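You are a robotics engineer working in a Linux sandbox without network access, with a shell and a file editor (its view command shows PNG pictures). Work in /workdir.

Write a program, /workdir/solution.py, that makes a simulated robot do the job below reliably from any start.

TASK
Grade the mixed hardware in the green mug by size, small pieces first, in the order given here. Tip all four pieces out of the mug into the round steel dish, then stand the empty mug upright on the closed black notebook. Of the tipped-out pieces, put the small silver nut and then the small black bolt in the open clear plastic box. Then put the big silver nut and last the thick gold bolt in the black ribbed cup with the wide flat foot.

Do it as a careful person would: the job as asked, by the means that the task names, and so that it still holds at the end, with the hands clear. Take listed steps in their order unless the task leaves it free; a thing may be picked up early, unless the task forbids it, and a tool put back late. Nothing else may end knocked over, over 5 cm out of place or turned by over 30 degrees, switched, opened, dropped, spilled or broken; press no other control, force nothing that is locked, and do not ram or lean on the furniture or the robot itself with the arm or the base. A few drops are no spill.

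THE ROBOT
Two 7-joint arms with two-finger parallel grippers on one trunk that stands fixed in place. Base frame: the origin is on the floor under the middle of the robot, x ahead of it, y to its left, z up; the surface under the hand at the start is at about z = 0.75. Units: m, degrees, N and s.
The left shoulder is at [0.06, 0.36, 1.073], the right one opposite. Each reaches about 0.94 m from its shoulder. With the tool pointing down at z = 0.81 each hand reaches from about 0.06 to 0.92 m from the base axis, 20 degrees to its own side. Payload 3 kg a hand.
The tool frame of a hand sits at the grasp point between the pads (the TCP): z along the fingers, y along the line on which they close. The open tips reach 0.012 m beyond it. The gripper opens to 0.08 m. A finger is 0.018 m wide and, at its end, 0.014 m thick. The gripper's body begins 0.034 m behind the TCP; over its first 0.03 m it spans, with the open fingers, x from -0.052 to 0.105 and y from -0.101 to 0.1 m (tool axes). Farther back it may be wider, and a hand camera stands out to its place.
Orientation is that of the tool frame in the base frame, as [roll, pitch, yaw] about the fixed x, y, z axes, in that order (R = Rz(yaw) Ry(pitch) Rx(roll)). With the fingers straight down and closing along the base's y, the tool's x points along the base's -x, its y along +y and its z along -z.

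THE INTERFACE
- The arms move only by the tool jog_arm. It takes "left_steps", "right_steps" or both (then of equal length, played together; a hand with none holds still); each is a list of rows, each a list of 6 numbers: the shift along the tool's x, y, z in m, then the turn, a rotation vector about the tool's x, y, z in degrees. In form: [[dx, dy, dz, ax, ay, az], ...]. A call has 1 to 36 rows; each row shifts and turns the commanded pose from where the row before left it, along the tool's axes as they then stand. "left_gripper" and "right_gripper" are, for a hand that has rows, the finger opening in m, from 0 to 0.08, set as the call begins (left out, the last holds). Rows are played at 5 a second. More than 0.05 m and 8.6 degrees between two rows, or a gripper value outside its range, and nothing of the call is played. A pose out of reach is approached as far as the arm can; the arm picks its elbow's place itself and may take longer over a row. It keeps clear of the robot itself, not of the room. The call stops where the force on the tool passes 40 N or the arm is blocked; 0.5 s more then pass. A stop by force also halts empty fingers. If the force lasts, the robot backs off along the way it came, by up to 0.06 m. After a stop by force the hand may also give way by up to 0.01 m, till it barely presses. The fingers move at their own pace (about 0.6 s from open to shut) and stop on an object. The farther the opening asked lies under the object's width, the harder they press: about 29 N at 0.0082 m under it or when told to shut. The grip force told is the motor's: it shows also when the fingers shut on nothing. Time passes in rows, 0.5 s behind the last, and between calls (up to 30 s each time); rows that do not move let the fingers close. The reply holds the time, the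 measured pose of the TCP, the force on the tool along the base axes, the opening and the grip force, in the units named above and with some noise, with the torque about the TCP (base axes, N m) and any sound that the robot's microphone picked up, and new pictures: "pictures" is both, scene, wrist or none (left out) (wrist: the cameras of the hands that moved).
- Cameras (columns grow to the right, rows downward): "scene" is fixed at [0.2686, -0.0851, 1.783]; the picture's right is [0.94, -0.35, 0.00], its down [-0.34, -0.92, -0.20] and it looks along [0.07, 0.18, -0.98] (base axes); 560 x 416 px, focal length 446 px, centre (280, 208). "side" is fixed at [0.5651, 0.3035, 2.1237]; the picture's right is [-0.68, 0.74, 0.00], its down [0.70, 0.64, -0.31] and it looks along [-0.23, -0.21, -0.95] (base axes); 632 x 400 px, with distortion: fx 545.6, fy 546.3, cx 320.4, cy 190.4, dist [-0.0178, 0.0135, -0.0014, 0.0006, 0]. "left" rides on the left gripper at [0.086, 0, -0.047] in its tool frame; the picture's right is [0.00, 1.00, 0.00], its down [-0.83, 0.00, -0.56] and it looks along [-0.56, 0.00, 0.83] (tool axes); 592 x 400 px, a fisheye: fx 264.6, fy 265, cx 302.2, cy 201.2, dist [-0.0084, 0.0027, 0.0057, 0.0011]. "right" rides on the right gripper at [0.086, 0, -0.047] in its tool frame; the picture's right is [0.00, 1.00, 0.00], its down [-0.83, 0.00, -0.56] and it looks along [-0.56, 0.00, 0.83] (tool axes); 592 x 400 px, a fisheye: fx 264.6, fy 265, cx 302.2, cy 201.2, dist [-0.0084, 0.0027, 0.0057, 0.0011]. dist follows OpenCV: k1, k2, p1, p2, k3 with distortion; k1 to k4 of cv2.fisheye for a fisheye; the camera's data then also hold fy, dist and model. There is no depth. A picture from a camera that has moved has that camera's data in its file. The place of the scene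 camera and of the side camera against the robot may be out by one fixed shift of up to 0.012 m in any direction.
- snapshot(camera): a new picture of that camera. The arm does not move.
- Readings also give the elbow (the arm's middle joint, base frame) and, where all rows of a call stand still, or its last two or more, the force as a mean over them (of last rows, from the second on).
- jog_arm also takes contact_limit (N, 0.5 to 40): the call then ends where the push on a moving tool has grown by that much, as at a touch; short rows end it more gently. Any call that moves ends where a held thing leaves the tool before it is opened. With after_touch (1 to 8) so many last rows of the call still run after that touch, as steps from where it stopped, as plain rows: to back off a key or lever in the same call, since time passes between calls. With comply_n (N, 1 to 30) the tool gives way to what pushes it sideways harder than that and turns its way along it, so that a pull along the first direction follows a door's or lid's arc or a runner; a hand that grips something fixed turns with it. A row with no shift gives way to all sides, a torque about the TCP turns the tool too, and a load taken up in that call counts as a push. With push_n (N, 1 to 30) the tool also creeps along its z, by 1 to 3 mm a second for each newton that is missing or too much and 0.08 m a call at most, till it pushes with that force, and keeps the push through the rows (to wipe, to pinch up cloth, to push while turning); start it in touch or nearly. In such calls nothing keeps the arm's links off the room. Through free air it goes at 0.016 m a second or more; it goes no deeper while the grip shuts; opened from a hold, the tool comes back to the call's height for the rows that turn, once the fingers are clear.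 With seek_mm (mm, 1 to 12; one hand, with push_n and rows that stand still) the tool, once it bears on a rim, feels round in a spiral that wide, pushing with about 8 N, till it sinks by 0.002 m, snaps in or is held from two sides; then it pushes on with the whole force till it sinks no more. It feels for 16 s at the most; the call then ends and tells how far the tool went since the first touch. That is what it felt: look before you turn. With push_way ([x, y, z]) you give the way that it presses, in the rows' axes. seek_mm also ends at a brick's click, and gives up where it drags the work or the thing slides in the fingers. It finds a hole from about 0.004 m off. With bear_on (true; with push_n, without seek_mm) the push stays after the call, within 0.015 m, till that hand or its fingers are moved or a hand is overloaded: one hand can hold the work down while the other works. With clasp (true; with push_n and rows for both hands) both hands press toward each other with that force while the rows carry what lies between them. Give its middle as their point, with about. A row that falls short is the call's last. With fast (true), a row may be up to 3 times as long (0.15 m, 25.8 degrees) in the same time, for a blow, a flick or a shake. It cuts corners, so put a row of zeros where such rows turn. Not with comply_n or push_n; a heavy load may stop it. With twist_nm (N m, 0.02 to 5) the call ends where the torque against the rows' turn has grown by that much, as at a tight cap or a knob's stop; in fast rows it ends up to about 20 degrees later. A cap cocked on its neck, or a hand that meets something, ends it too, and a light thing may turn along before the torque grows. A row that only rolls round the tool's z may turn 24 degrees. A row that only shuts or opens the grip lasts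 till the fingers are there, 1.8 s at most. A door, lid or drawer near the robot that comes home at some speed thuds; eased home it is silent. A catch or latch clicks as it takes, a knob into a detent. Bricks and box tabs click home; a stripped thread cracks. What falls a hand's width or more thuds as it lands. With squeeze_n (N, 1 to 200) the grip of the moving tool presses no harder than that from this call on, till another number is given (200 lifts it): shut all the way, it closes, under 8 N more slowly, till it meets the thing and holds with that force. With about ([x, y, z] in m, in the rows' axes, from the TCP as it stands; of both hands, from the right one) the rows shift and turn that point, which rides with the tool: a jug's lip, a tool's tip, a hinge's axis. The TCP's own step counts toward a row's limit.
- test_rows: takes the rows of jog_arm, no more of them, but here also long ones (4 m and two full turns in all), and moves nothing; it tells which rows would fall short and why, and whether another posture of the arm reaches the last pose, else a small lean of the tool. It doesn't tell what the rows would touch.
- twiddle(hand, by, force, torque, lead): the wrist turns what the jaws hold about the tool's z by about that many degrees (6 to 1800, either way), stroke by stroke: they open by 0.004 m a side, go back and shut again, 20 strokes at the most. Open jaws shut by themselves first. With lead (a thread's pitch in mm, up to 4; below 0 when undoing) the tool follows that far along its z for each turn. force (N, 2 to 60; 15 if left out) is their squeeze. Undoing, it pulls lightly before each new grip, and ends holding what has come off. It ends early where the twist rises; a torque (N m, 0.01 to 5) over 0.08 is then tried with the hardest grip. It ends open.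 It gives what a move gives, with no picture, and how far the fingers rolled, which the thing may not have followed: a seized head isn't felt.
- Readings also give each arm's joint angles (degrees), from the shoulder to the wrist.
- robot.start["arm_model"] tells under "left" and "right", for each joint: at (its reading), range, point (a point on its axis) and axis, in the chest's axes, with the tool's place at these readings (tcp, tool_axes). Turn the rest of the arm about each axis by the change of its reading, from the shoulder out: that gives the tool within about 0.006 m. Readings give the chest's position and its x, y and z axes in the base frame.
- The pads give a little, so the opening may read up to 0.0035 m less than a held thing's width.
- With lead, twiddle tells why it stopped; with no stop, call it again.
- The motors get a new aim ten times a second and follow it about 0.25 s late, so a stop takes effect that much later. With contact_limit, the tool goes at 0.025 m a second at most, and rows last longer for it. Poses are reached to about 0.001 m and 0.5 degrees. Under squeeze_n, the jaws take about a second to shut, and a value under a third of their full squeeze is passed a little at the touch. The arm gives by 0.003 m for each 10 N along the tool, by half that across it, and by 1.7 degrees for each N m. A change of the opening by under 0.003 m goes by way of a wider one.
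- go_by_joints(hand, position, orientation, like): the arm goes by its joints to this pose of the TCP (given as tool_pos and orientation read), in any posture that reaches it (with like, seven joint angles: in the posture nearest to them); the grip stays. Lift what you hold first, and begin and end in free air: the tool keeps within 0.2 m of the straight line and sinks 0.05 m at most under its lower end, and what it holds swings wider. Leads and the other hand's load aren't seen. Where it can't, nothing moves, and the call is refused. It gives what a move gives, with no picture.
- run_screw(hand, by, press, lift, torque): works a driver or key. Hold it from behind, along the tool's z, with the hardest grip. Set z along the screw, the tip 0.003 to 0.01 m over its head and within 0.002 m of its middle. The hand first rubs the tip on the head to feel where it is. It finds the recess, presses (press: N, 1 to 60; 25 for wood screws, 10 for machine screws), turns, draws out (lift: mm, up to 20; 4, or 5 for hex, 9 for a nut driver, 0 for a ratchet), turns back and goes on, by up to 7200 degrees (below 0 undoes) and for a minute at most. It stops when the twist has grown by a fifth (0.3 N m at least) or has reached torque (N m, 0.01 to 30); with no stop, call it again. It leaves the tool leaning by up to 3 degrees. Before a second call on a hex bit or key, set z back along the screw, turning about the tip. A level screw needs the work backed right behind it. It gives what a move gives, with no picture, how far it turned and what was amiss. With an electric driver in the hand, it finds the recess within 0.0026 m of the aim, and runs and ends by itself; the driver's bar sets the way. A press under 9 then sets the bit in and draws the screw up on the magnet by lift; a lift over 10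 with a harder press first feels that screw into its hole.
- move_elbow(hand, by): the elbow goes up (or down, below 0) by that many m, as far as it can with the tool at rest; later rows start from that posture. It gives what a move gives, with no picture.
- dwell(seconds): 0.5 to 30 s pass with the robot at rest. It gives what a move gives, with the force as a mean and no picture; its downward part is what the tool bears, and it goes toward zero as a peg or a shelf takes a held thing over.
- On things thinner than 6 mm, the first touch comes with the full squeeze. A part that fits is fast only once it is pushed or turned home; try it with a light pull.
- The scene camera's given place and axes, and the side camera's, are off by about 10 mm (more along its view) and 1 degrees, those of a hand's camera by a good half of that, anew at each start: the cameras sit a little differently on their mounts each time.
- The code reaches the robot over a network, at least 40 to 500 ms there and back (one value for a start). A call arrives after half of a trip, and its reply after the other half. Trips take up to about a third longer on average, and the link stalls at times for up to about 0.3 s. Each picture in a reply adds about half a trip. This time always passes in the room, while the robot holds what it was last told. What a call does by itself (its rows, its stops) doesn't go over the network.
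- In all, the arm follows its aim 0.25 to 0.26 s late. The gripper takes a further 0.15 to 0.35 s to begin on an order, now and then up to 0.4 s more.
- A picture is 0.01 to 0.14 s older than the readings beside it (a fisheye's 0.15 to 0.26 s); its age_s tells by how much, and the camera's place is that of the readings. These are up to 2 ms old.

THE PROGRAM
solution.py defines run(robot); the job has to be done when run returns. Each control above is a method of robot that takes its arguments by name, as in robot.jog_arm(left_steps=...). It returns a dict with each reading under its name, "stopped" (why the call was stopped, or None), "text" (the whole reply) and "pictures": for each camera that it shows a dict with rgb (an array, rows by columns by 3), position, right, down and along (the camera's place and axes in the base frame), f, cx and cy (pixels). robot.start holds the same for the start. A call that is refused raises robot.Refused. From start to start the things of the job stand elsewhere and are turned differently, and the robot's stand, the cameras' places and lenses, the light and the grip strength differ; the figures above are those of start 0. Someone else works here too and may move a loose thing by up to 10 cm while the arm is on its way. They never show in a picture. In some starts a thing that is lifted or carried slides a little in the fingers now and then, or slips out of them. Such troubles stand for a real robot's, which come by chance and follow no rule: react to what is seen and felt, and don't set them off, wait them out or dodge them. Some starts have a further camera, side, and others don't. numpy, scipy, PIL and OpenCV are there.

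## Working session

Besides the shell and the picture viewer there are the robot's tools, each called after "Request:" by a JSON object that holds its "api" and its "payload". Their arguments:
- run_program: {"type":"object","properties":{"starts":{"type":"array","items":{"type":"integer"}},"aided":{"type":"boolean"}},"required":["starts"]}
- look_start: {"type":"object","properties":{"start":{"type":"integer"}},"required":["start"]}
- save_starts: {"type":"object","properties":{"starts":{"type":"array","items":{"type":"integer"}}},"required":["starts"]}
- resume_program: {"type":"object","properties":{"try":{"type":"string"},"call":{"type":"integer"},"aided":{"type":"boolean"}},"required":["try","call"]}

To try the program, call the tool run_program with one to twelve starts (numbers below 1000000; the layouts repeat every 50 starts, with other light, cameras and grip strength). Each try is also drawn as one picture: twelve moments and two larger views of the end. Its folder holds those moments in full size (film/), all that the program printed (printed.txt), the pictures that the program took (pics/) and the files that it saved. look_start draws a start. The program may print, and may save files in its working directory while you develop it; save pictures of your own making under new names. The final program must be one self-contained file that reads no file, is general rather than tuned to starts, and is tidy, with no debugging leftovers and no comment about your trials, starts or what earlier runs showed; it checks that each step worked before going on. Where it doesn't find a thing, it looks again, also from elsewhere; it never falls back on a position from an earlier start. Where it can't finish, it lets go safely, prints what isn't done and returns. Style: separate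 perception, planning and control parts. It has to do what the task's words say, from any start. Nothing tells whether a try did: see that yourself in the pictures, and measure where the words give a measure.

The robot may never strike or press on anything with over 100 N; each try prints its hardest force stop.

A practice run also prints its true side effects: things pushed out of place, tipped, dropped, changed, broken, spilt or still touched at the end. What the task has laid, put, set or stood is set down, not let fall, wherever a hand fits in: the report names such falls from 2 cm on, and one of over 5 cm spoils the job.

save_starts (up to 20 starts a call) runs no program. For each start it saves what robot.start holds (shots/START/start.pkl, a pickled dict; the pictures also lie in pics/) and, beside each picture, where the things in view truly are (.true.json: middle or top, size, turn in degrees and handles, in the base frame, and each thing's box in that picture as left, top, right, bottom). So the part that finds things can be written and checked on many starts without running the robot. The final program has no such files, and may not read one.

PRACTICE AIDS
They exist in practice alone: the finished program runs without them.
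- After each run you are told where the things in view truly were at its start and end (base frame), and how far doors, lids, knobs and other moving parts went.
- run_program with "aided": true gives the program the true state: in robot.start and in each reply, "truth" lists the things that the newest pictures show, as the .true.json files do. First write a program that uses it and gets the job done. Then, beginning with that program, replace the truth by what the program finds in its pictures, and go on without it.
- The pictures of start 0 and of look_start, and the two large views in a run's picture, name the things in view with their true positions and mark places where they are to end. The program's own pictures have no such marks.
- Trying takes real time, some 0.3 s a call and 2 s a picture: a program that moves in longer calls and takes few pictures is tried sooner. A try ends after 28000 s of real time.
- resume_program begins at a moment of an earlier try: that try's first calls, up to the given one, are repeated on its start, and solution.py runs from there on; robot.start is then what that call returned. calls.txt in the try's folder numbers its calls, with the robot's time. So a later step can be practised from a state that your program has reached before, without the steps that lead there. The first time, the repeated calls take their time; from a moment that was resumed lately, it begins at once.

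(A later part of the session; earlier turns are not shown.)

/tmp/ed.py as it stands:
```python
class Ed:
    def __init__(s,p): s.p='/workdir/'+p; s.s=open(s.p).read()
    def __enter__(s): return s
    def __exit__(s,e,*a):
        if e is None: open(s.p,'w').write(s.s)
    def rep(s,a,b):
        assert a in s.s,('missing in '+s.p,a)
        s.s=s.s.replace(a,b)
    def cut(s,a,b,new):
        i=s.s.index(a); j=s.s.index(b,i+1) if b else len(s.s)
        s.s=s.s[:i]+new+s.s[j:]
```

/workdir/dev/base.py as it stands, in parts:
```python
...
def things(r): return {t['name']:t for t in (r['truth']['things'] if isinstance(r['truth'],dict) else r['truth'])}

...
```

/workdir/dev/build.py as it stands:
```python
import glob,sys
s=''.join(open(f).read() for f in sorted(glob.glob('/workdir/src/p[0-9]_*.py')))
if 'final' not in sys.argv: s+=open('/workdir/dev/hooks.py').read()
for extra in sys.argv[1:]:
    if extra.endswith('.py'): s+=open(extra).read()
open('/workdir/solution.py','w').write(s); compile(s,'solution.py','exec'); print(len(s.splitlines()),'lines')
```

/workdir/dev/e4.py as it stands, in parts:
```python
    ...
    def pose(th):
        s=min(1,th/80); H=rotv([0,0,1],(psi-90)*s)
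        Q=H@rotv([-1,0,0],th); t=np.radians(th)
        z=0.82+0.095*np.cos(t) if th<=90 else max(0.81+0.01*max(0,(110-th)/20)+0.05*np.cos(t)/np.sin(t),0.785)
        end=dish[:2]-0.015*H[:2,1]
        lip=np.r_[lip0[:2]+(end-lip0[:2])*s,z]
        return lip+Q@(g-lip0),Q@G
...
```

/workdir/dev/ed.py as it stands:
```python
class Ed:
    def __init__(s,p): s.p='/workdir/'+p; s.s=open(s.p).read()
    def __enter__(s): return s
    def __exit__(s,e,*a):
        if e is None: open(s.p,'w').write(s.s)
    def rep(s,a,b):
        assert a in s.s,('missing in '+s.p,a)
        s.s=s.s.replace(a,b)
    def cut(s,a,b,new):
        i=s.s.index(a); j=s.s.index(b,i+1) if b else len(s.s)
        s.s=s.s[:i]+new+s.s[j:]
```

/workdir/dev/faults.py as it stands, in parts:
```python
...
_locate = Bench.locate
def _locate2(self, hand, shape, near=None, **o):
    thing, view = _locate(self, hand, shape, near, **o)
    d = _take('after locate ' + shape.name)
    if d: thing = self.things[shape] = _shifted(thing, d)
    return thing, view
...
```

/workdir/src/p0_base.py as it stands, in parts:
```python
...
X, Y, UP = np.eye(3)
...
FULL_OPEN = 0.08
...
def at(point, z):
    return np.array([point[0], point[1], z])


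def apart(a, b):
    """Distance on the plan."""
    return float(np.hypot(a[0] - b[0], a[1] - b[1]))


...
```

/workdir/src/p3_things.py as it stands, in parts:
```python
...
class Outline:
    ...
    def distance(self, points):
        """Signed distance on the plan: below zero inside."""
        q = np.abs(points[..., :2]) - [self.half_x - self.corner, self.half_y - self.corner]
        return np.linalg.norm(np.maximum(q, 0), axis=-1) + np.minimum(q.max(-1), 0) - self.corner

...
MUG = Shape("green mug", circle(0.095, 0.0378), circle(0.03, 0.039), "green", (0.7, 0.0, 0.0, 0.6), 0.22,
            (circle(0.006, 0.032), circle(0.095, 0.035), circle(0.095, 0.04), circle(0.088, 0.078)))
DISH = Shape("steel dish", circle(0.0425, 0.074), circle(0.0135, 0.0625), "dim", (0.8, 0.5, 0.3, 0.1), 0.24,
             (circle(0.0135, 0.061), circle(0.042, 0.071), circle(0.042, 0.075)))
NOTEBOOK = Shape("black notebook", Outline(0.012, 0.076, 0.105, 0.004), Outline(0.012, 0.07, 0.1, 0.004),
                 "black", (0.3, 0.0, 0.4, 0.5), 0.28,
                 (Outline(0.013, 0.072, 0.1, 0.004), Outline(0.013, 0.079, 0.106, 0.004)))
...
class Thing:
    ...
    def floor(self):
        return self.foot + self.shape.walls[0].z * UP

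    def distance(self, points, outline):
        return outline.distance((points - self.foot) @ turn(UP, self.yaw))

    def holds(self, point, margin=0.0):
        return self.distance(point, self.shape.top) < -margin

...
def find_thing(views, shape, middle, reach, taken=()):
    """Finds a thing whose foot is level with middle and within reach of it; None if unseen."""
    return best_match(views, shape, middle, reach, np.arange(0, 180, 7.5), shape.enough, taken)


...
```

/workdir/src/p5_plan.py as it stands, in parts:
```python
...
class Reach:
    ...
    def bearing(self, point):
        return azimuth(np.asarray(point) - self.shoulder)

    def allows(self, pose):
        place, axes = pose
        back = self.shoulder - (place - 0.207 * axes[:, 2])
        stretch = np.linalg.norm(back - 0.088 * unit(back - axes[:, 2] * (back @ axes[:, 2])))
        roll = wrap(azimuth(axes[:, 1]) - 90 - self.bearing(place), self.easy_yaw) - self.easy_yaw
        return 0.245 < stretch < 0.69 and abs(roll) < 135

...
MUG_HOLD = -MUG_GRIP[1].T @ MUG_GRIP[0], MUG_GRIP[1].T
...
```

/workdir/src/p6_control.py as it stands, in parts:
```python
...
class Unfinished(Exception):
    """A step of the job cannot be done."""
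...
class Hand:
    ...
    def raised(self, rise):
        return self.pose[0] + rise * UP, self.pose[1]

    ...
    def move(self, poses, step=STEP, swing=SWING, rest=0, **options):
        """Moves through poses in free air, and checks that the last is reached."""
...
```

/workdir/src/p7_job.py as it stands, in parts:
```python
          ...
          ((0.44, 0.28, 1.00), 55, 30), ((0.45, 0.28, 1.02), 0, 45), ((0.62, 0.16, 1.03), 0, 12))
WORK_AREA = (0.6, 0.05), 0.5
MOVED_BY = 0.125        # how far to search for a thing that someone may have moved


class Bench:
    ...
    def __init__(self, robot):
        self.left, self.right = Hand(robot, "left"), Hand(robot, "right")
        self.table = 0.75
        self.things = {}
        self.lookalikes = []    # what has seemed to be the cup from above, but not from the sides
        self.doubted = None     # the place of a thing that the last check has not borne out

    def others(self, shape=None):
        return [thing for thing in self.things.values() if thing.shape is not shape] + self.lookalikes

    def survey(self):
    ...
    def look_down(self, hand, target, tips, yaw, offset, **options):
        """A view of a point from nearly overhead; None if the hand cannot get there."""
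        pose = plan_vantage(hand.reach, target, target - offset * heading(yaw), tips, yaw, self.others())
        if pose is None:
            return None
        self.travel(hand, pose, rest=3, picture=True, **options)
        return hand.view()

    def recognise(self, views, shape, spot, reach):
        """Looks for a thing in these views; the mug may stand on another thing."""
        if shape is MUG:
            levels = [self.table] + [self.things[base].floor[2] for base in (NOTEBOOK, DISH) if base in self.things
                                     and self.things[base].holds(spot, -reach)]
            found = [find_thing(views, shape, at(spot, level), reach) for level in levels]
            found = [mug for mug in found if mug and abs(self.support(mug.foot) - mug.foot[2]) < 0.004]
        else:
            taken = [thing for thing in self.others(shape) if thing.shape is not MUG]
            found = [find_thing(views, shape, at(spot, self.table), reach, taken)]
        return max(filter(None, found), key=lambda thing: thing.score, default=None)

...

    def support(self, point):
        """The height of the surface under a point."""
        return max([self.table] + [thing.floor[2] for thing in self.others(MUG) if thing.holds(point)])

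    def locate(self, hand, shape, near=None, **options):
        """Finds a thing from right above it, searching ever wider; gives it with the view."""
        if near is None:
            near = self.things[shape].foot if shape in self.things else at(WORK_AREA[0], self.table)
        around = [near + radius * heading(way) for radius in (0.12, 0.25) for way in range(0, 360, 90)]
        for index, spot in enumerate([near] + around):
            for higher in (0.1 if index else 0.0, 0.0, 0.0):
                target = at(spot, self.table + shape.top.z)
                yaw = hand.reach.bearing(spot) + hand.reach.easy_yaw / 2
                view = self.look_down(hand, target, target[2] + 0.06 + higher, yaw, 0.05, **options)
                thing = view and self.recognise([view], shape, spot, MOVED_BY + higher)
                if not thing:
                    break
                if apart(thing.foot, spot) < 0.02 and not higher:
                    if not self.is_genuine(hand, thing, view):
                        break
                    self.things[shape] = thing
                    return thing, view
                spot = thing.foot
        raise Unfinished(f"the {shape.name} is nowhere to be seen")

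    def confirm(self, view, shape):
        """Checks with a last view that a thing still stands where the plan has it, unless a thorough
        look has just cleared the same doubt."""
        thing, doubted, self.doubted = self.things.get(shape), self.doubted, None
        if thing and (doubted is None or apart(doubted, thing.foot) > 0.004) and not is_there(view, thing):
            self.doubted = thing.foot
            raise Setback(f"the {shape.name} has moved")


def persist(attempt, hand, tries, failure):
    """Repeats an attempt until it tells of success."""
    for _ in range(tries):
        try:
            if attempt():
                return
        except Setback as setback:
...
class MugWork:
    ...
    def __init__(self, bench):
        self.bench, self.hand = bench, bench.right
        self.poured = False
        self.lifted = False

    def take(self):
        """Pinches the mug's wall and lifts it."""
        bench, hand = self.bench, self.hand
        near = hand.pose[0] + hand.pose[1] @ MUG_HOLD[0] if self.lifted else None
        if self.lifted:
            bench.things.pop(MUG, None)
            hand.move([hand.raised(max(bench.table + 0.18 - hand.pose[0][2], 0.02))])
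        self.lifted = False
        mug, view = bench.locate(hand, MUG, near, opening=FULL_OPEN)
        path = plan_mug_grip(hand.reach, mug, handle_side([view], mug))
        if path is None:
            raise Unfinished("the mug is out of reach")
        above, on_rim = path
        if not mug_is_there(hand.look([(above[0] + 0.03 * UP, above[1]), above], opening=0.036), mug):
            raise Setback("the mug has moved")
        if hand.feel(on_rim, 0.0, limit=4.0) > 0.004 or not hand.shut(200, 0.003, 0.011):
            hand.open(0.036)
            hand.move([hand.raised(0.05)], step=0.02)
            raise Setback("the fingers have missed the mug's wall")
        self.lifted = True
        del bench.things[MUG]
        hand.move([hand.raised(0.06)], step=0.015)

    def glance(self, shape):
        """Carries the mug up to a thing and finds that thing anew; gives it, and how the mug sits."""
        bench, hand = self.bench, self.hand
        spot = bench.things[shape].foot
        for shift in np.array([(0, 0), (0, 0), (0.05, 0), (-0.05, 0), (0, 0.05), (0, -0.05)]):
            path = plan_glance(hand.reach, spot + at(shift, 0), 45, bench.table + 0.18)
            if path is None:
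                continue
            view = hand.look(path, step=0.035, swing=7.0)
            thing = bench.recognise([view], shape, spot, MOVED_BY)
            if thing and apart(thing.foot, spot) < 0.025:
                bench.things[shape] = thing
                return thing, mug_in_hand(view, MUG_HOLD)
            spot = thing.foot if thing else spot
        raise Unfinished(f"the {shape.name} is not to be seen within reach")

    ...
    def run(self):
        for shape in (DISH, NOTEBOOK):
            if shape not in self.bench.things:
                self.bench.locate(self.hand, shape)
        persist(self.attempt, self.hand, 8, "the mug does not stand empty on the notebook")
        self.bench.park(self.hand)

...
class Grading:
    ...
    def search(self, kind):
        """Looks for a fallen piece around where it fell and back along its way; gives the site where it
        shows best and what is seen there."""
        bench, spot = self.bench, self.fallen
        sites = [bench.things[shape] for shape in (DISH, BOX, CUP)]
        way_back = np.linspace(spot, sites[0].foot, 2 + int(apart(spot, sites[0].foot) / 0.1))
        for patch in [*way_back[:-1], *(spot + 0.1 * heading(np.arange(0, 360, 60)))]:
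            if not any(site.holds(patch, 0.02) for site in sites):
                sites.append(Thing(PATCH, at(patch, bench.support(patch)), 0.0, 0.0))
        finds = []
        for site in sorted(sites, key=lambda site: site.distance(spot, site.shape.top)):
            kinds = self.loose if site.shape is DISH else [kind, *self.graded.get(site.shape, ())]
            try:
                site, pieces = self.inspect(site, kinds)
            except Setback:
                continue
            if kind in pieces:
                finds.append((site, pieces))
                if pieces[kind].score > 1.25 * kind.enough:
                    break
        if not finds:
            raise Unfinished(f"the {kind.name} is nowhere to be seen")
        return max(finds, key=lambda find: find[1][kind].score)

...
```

```bash
cd /workdir
python3 - <<'EOF'
import sys; sys.path.insert(0,'dev')
from ed import Ed
with Ed('src/p3_things.py') as e:
    e.rep('"black", (0.3, 0.0, 0.4, 0.5), 0.28,','"black", (0.3, 0.0, 0.4, 0.5), 0.42,')
with Ed('src/p7_job.py') as e:
    e.rep('''        self.lookalikes = []    # what has seemed to be the cup from above, but not from the sides
''','')
    e.rep(" + self.lookalikes\n","\n")
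    e.rep('''WORK_AREA = (0.6, 0.05), 0.5
''','''WORK_AREA = (0.6, 0.05), 0.5
SEARCH_GRID = list(itertools.product((0.34, 0.53, 0.72), (-0.34, -0.17, 0.0, 0.17, 0.34)))
''')
    e.cut('    def recognise(','    def confirm(','''    def support(self, point):
        """The height of the surface under a point."""
        return max([self.table] + [thing.floor[2] for thing in self.others(MUG) if thing.holds(point)])

    def recognise(self, view, shape, spot, reach, lookalikes=()):
        """Looks for a thing around a spot; the mug may stand on another thing."""
        if shape is not MUG:
            taken = [thing for thing in self.others(shape) if thing.shape is not MUG]
            return find_thing([view], shape, at(spot, self.table), reach, [*taken, *lookalikes])
        levels = [self.table] + [base.floor[2] for base in self.others()
                                 if base.shape in (NOTEBOOK, DISH) and base.holds(at(spot, 0), -reach)]
        found = [find_thing([view], shape, at(spot, level), reach, lookalikes) for level in levels]
        found = [mug for mug in found if mug and abs(self.support(mug.foot) - mug.foot[2]) < 0.004]
        return max(found, key=lambda mug: mug.score, default=None)

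    def home_in(self, hand, shape, spot, higher, lookalikes, **options):
        """Looks at a spot and follows what shows there till it is right below; gives it with the view."""
        for rise in (higher, 0.0, 0.0):
            target = at(spot, self.table + shape.top.z)
            view = self.look_down(hand, target, target[2] + 0.06 + rise, hand.reach.easy_way(spot), 0.05, **options)
            thing = view and self.recognise(view, shape, spot, MOVED_BY + rise, lookalikes)
            if not thing:
                break
            if apart(thing.foot, spot) < 0.02 and not rise:
                return thing, view
            spot = thing.foot
        return None, None

    def is_genuine(self, hand, thing, view):
        """Whether views from two sides bear out a find: from above alone, other things may look the same."""
        top = thing.foot + thing.shape.top.z * UP
        sides = [self.look_down(hand, top, top[2] + 0.06, hand.reach.easy_way(top) + off, 0.09) for off in (60, -60)]
        return find_thing([view, *filter(None, sides)], thing.shape, thing.foot, 0.025) is not None

    def locate(self, hand, shape, **options):
        """Finds a thing from right above it: where it was last, or else by a search; gives it with the view."""
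        known, lookalikes = self.things.get(shape), []
        near = known.foot if known else WORK_AREA[0]
        spots = [(near, 0.0)] if known else []
        spots += [(spot, 0.1) for spot in [near, *sorted(SEARCH_GRID, key=lambda spot: apart(spot, near))]]
        for spot, higher in spots:
            thing, view = self.home_in(hand, shape, spot, higher, lookalikes, **options)
            if not thing:
                continue
            if known and apart(thing.foot, near) < 0.02 or self.is_genuine(hand, thing, view):
                self.things[shape] = thing
                return thing, view
            lookalikes.append(thing)
        raise Unfinished(f"the {shape.name} is nowhere to be seen")

''')
    e.rep('''        near = hand.pose[0] + hand.pose[1] @ MUG_HOLD[0] if self.lifted else None
        if self.lifted:
            bench.things.pop(MUG, None)
            hand.move([hand.raised(max(bench.table + 0.18 - hand.pose[0][2], 0.02))])
        self.lifted = False
        mug, view = bench.locate(hand, MUG, near, opening=FULL_OPEN)
''','''        if MUG not in bench.things:                     # it has slipped, and should stand below the hand
            below = hand.pose[0] + hand.pose[1] @ MUG_HOLD[0]
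            bench.things[MUG] = Thing(MUG, at(below, bench.support(below)), 0.0, 0.0)
            hand.move([hand.raised(max(bench.table + 0.18 - hand.pose[0][2], 0.02))])
        mug, view = bench.locate(hand, MUG, opening=FULL_OPEN)
''')
    e.rep('''        self.lifted = True
        del bench''','''        del bench''')
    e.rep('''        self.lifted = False
''','')
    e.rep('bench.recognise([view], shape, spot, MOVED_BY)','bench.recognise(view, shape, spot, MOVED_BY)')
    e.rep('for shape in (DISH, NOTEBOOK):\n            if shape not in','for shape in (MUG, DISH, NOTEBOOK):\n            if shape not in')
    e.rep('''        finds = []
        for site in sorted(sites, key=lambda site: site.distance(spot, site.shape.top)):
''','''        finds = []
        for site in sorted(sites, key=lambda site: min(site.distance(spot, site.shape.top),
                                                       0.0 if site.shape is DISH else np.inf)):
''')
    e.rep("pieces[kind].score > 1.25 * kind.enough","pieces[kind].score > kind.enough + 0.1")
with Ed('src/p5_plan.py') as e:
    e.rep('''    def allows(self, pose):''','''    def easy_way(self, point):
        """A yaw from which the hand can turn far both ways over this point."""
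        return self.bearing(at(point, 0)) + self.easy_yaw / 2

    def allows(self, pose):''')
with Ed('dev/faults.py') as e:
    e.rep('''def _locate2(self, hand, shape, near=None, **o):
    thing, view = _locate(self, hand, shape, near, **o)''','''def _locate2(self, hand, shape, **o):
    thing, view = _locate(self, hand, shape, **o)''')
EOF
grep -n "lifted" src/*.py; sed -n '/class MugWork/,/def glance/p' src/p7_job.py
```

```text
class MugWork:
    """Emptying the mug and standing it on the notebook, with the right hand."""

    def __init__(self, bench):
        self.bench, self.hand = bench, bench.right
        self.poured = False

    def take(self):
        """Pinches the mug's wall and lifts it."""
        bench, hand = self.bench, self.hand
        if MUG not in bench.things:                     # it has slipped, and should stand below the hand
            below = hand.pose[0] + hand.pose[1] @ MUG_HOLD[0]
            bench.things[MUG] = Thing(MUG, at(below, bench.support(below)), 0.0, 0.0)
            hand.move([hand.raised(max(bench.table + 0.18 - hand.pose[0][2], 0.02))])
        mug, view = bench.locate(hand, MUG, opening=FULL_OPEN)
        path = plan_mug_grip(hand.reach, mug, handle_side([view], mug))
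        if path is None:
            raise Unfinished("the mug is out of reach")
        above, on_rim = path
        if not mug_is_there(hand.look([(above[0] + 0.03 * UP, above[1]), above], opening=0.036), mug):
            raise Setback("the mug has moved")
        if hand.feel(on_rim, 0.0, limit=4.0) > 0.004 or not hand.shut(200, 0.003, 0.011):
            hand.open(0.036)
            hand.move([hand.raised(0.05)], step=0.02)
            raise Setback("the fingers have missed the mug's wall")
        del bench.things[MUG]
        hand.move([hand.raised(0.06)], step=0.015)

    def glance(self, shape):
```

```bash
cd /workdir && python3 - <<'EOF'
import sys; sys.path.insert(0,'dev')
from ed import Ed
with Ed('src/p7_job.py') as e:
    e.rep('''        finds = []
        for site in sorted(sites, key=lambda site: min(site.distance(spot, site.shape.top),
                                                       0.0 if site.shape is DISH else np.inf)):
''','''        sites.sort(key=lambda site: (not site.holds(spot), site.shape is not DISH, apart(site.foot, spot)))
        finds = []
        for site in sites:
''')
EOF
cat > dev/faults.json <<'EOF'
{"32": {"after survey black cup": ["lost"], "after survey clear box": ["lost"], "after survey green mug": ["lost"], "after survey steel dish": ["lost"], "after survey black notebook": ["lost"]},
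 "33": {"after survey black cup": ["lost"], "after survey clear box": ["lost"], "after survey green mug": ["lost"], "after survey steel dish": ["lost"], "after survey black notebook": ["lost"]},
 "27": {"after survey green mug": [[-0.02,0.095]], "after survey steel dish": [[0.05,-0.08]], "after survey black notebook": [[0.0,0.1]], "after survey clear box": [[0.1,0.0]], "after survey black cup": [[0.08,-0.06]], "before inspect steel dish": [[0.0,0.1]]},
 "18": {"after survey green mug": [[0.1,0.0]], "after survey steel dish": [[0.07,0.07]], "after survey black notebook": [[-0.07,-0.07]], "after survey clear box": [[0.0,-0.1]], "after survey black cup": [[0.07,0.0]], "before inspect steel dish": [[0.03,0.0]], "drop big silver nut": [0.0]}}
EOF
python3 dev/build.py dev/faults.py
```

```text
1754 lines
```

Request:
{"api": "run_program", "payload": {"starts": [32,83,77,68], "aided": true}}

```text
start 32: the program ran to its end; ended at 754 s after 190 calls; force stops 0; side effects: none; picture: runs/022_start32/film.png
truly, at the start (base frame, m): mug middle [0.35, -0.248, 0.797], turned -90.0 degrees; steel parts dish middle [0.327, -0.008, 0.771], turned 73.0 degrees; notebook middle [0.556, -0.179, 0.756], turned -86.0 degrees; spares box middle [0.339, 0.309, 0.78], turned 52.0 degrees; short five-millimetre bolt middle [0.331, -0.239, 0.76], turned -85.0 degrees; ten-millimetre nut middle [0.346, -0.212, 0.761], turned -90.0 degrees; ribbed end cap middle [0.791, -0.034, 0.762], turned 113.0 degrees; short eight-millimetre bolt middle [0.371, -0.234, 0.762], turned -90.0 degrees; yellow bolt middle [0.515, -0.29, 0.768], turned -78.0 degrees; big silver bolt middle [0.55, -0.35, 0.771], turned -78.0 degrees; yellow nut middle [0.515, -0.29, 0.764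], turned -78.0 degrees; big silver nut middle [0.55, -0.35, 0.765], turned -78.0 degrees; vented controller lid middle [0.559, 0.278, 0.784], turned -61.0 degrees; green circuit board middle [0.63, -0.45, 0.76], turned -82.0 degrees; soldering iron middle [0.644, -0.565, 0.793], turned -90.0 degrees; black controller box middle [0.566, 0.281, 0.766], turned -69.0 degrees
truly, at the end (base frame, m): mug middle [0.545, -0.195, 0.81], turned -134.0 degrees; steel parts dish middle [0.328, -0.008, 0.771], turned 73.0 degrees; notebook middle [0.556, -0.179, 0.756], turned -86.0 degrees; spares box middle [0.339, 0.309, 0.78], turned 52.0 degrees; short five-millimetre bolt middle [0.308, 0.28, 0.757], turned -18.0 degrees; ten-millimetre nut middle [0.802, -0.036, 0.758], turned -130.0 degrees; ribbed end cap middle [0.791, -0.034, 0.762], turned 113.0 degrees; short eight-millimetre bolt middle [0.787, -0.038, 0.764], turned -180.0 degrees; soldering iron middle [0.644, -0.565, 0.793], turned -90.0 degrees; big silver bolt middle [0.55, -0.35, 0.771], turned -78.0 degrees; big silver nut middle [0.55, -0.35, 0.765], turned -78.0 degrees; yellow bolt middle [0.515, -0.29, 0.768], turned -78.0 degrees; yellow nut middle [0.515, -0.29, 0.764], turned -78.0 degrees; green circuit board middle [0.63, -0.45, 0.76], turned -82.0 degrees; soldering iron cord middle [0.581, -0.651, 0.757]; vented controller lid middle [0.559, 0.278, 0.784], turned -61.0 degrees
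truly, parts that move: touch pad slides from 0 (shut) to 1 (open) mm: -0 at the start, -0 to -0 on the way, -0 at the end; ctrl key slides from 0 (shut) to 1 (open) mm: -0 at the start, -0 to -0 on the way, -0 at the end; controller power button slides from 0 (shut) to 2 (open) mm: -0 at the start, -0 to -0 on the way, -0 at the end; space key slides from 0 (shut) to 1 (open) mm: -0 at the start, -0 to -0 on the way, -0 at the end; alt key slides from 0 (shut) to 1 (open) mm: -0 at the start, -0 to -0 on the way, -0 at the end
456 the small black bolt is not in the clear box: the fingers have missed the small black bolt; trying again
493 the small black bolt is not in the clear box: the fingers have missed the small black bolt; trying again

start 83: the program ran to its end; ended at 723 s after 170 calls; force stops 0; side effects: none; picture: runs/022_start83/film.png
truly, at the start (base frame, m): mug middle [0.4, -0.248, 0.797], turned -90.0 degrees; steel parts dish middle [0.344, 0.034, 0.771], turned -151.0 degrees; notebook middle [0.591, -0.16, 0.756], turned -3.0 degrees; spares box middle [0.365, 0.232, 0.78], turned -159.0 degrees; short five-millimetre bolt middle [0.381, -0.239, 0.76], turned -85.0 degrees; ten-millimetre nut middle [0.396, -0.212, 0.761], turned -90.0 degrees; ribbed end cap middle [0.813, 0.181, 0.762], turned -58.0 degrees; short eight-millimetre bolt middle [0.421, -0.234, 0.762], turned -90.0 degrees; yellow bolt middle [0.565, -0.29, 0.768], turned -78.0 degrees; yellow nut middle [0.565, -0.29, 0.764], turned -78.0 degrees; big silver bolt middle [0.6, -0.35, 0.771], turned -78.0 degrees; big silver nut middle [0.6, -0.35, 0.765], turned -78.0 degrees; green circuit board middle [0.68, -0.45, 0.76], turned -82.0 degrees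; soldering iron middle [0.694, -0.565, 0.793], turned -90.0 degrees; vented controller lid middle [0.609, 0.278, 0.784], turned -61.0 degrees
truly, at the end (base frame, m): mug middle [0.583, -0.173, 0.81], turned -136.0 degrees; steel parts dish middle [0.344, 0.034, 0.771], turned -150.0 degrees; notebook middle [0.591, -0.16, 0.756], turned -3.0 degrees; spares box middle [0.365, 0.232, 0.78], turned -159.0 degrees; short five-millimetre bolt middle [0.389, 0.239, 0.757], turned -157.0 degrees; ten-millimetre nut middle [0.812, 0.18, 0.758], turned -133.0 degrees; ribbed end cap middle [0.813, 0.181, 0.762], turned -58.0 degrees; short eight-millimetre bolt middle [0.816, 0.181, 0.766], turned 171.0 degrees; soldering iron middle [0.694, -0.565, 0.793], turned -90.0 degrees; big silver bolt middle [0.6, -0.35, 0.771], turned -78.0 degrees; big silver nut middle [0.6, -0.35, 0.765], turned -78.0 degrees; yellow bolt middle [0.565, -0.29, 0.768], turned -78.0 degrees; yellow nut middle [0.565, -0.29, 0.764], turned -78.0 degrees; vented controller lid middle [0.609, 0.278, 0.784], turned -61.0 degrees; soldering iron cord middle [0.631, -0.651, 0.757]; green circuit board middle [0.68, -0.45, 0.76], turned -82.0 degrees
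truly, parts that move: controller power button slides from 0 (shut) to 2 (open) mm: -0 at the start, -0 to -0 on the way, -0 at the end; touch pad slides from 0 (shut) to 1 (open) mm: -0 at the start, -0 to -0 on the way, -0 at the end; ctrl key slides from 0 (shut) to 1 (open) mm: -0 at the start, -0 to -0 on the way, -0 at the end

start 77: the program ran to its end; ended at 198 s after 41 calls; force stops 0; side effects: none; picture: runs/022_start77/film.png
truly, at the start (base frame, m): mug middle [0.35, -0.198, 0.797], turned -90.0 degrees; steel parts dish middle [0.324, -0.038, 0.771], turned -85.0 degrees; notebook middle [0.588, -0.06, 0.756], turned 12.0 degrees; spares box middle [0.36, 0.234, 0.78], turned -108.0 degrees; short five-millimetre bolt middle [0.331, -0.189, 0.76], turned -85.0 degrees; ten-millimetre nut middle [0.346, -0.162, 0.761], turned -90.0 degrees; ribbed end cap middle [0.727, 0.204, 0.762], turned 97.0 degrees; short eight-millimetre bolt middle [0.371, -0.184, 0.762], turned -90.0 degrees; vented controller lid middle [0.559, 0.328, 0.784], turned -61.0 degrees; big silver bolt middle [0.55, -0.3, 0.771], turned -78.0 degrees; big silver nut middle [0.55, -0.3, 0.765], turned -78.0 degrees; black controller box middle [0.566, 0.331, 0.766], turned -69.0 degrees; yellow bolt middle [0.515, -0.24, 0.768], turned -78.0 degrees; yellow nut middle [0.515, -0.24, 0.764], turned -78.0 degrees; green circuit board middle [0.63, -0.4, 0.76], turned -82.0 degrees; soldering iron middle [0.644, -0.515, 0.793], turned -90.0 degrees
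truly, at the end (base frame, m): mug middle [0.35, -0.198, 0.797], turned -90.0 degrees; steel parts dish middle [0.324, -0.038, 0.771], turned -85.0 degrees; notebook middle [0.588, -0.06, 0.756], turned 12.0 degrees; spares box middle [0.36, 0.234, 0.78], turned -108.0 degrees; ten-millimetre nut middle [0.346, -0.162, 0.761], turned -90.0 degrees; ribbed end cap middle [0.727, 0.204, 0.762], turned 97.0 degrees; short eight-millimetre bolt middle [0.371, -0.184, 0.762], turned -90.0 degrees; soldering iron middle [0.644, -0.515, 0.793], turned -90.0 degrees; vented controller lid middle [0.559, 0.328, 0.784], turned -61.0 degrees; soldering iron cord middle [0.581, -0.601, 0.757]; black controller box middle [0.566, 0.331, 0.766], turned -69.0 degrees; big silver bolt middle [0.55, -0.3, 0.771], turned -78.0 degrees; big silver nut middle [0.55, -0.3, 0.765], turned -78.0 degrees; long six-millimetre bolt middle [0.645, 0.513, 0.754], turned 110.0 degrees; green circuit board middle [0.63, -0.4, 0.76], turned -82.0 degrees; soldering iron rest middle [0.65, -0.515, 0.778], turned -90.0 degrees
truly, parts that move: touch pad slides from 0 (shut) to 1 (open) mm: -0 at the start, -0 to -0 on the way, -0 at the end; alt key slides from 0 (shut) to 1 (open) mm: -0 at the start, -0 to -0 on the way, -0 at the end; ctrl key slides from 0 (shut) to 1 (open) mm: -0 at the start, -0 to -0 on the way, -0 at the end
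63 the mug does not stand empty on the notebook: the mug has moved; trying again
136 the mug does not stand empty on the notebook: the arm has fallen short; trying again
148 the mug does not stand empty on the notebook: the mug has moved; trying again
157 the mug does not stand empty on the notebook: the mug has moved; trying again
165 the mug does not stand empty on the notebook: the mug has moved; trying again
174 the mug does not stand empty on the notebook: the mug has moved; trying again
182 the mug does not stand empty on the notebook: the mug has moved; trying again
191 the mug does not stand empty on the notebook: the mug has moved; trying again
191 Stopped: the mug does not stand empty on the notebook. Not done: tip the pieces into the dish and stand the mug on the notebook; put the small silver nut in the clear box; put the small black bolt in the clear box; put the big silver nut in the black cup; put the thick gold bolt in the black cup.

start 68: the program ran to its end; ended at 600 s after 164 calls; force stops 0; side effects: none; picture: runs/022_start68/film.png
truly, at the start (base frame, m): mug middle [0.35, -0.298, 0.797], turned -90.0 degrees; steel parts dish middle [0.296, -0.084, 0.771], turned 46.0 degrees; notebook middle [0.587, -0.166, 0.756], turned -82.0 degrees; six-millimetre nut middle [0.348, -0.298, 0.759], turned -90.0 degrees; spares box middle [0.3, 0.195, 0.78], turned -94.0 degrees; short five-millimetre bolt middle [0.331, -0.289, 0.76], turned -85.0 degrees; ten-millimetre nut middle [0.346, -0.262, 0.761], turned -90.0 degrees; ribbed end cap middle [0.77, 0.122, 0.762], turned -89.0 degrees; short eight-millimetre bolt middle [0.371, -0.284, 0.762], turned -90.0 degrees; yellow bolt middle [0.515, -0.34, 0.768],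 turned -78.0 degrees; big silver bolt middle [0.55, -0.4, 0.771], turned -78.0 degrees; yellow nut middle [0.515, -0.34, 0.764], turned -78.0 degrees; big silver nut middle [0.55, -0.4, 0.765], turned -78.0 degrees; green circuit board middle [0.63, -0.5, 0.76], turned -82.0 degrees; soldering iron middle [0.644, -0.615, 0.793], turned -90.0 degrees
truly, at the end (base frame, m): mug middle [0.576, -0.175, 0.81], turned -138.0 degrees; steel parts dish middle [0.296, -0.084, 0.771], turned 46.0 degrees; notebook middle [0.587, -0.166, 0.756], turned -82.0 degrees; spares box middle [0.3, 0.195, 0.78], turned -94.0 degrees; short five-millimetre bolt middle [0.301, 0.226, 0.757], turned -158.0 degrees; ten-millimetre nut middle [0.769, 0.121, 0.758], turned -139.0 degrees; ribbed end cap middle [0.77, 0.122, 0.762], turned -89.0 degrees; short eight-millimetre bolt middle [0.766, 0.124, 0.766], turned -18.0 degrees; big silver bolt middle [0.55, -0.4, 0.771], turned -78.0 degrees; big silver nut middle [0.55, -0.4, 0.765], turned -78.0 degrees; yellow bolt middle [0.515, -0.34, 0.768], turned -78.0 degrees; yellow nut middle [0.515, -0.34, 0.764], turned -78.0 degrees; soldering iron middle [0.644, -0.615, 0.793], turned -90.0 degrees; green circuit board middle [0.63, -0.5, 0.76], turned -82.0 degrees; black controller box cord middle [0.667, 0.478, 0.764]; controller plug middle [0.768, 0.6, 0.88], turned -90.0 degrees
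truly, parts that move: controller power button slides from 0 (shut) to 2 (open) mm: -0 at the start, -0 to -0 on the way, -0 at the end; touch pad slides from 0 (shut) to 1 (open) mm: -0 at the start, -0 to -0 on the way, -0 at the end; ctrl key slides from 0 (shut) to 1 (open) mm: -0 at the start, -0 to -0 on the way, -0 at the end
202 the small silver nut is not in the clear box: the fingers have missed the small silver nut; trying again
434 the big silver nut is not in the black cup: it has slipped from the fingers; trying again
```

```bash
cd /workdir && ls runs | tail -12 && cat dev/faults.json && wc -l src/*
```

```text
020_start35
020_start36
020_start38
020_start39
021_start21
021_start32
021_start36
021_start38
022_start32
022_start68
022_start77
022_start83
{"32": {"after survey black cup": ["lost"], "after survey clear box": ["lost"], "after survey green mug": ["lost"], "after survey steel dish": ["lost"], "after survey black notebook": ["lost"]},
 "33": {"after survey black cup": ["lost"], "after survey clear box": ["lost"], "after survey green mug": ["lost"], "after survey steel dish": ["lost"], "after survey black notebook": ["lost"]},
 "27": {"after survey green mug": [[-0.02,0.095]], "after survey steel dish": [[0.05,-0.08]], "after survey black notebook": [[0.0,0.1]], "after survey clear box": [[0.1,0.0]], "after survey black cup": [[0.08,-0.06]], "before inspect steel dish": [[0.0,0.1]]},
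 "18": {"after survey green mug": [[0.1,0.0]], "after survey steel dish": [[0.07,0.07]], "after survey black notebook": [[-0.07,-0.07]], "after survey clear box": [[0.0,-0.1]], "after survey black cup": [[0.07,0.0]], "before inspect steel dish": [[0.03,0.0]], "drop big silver nut": [0.0]}}
   67 src/p0_base.py
   98 src/p1_view.py
   73 src/p2_mount.py
  226 src/p3_things.py
  245 src/p4_pieces.py
  323 src/p5_plan.py
  139 src/p6_control.py
  456 src/p7_job.py
 1627 total
```

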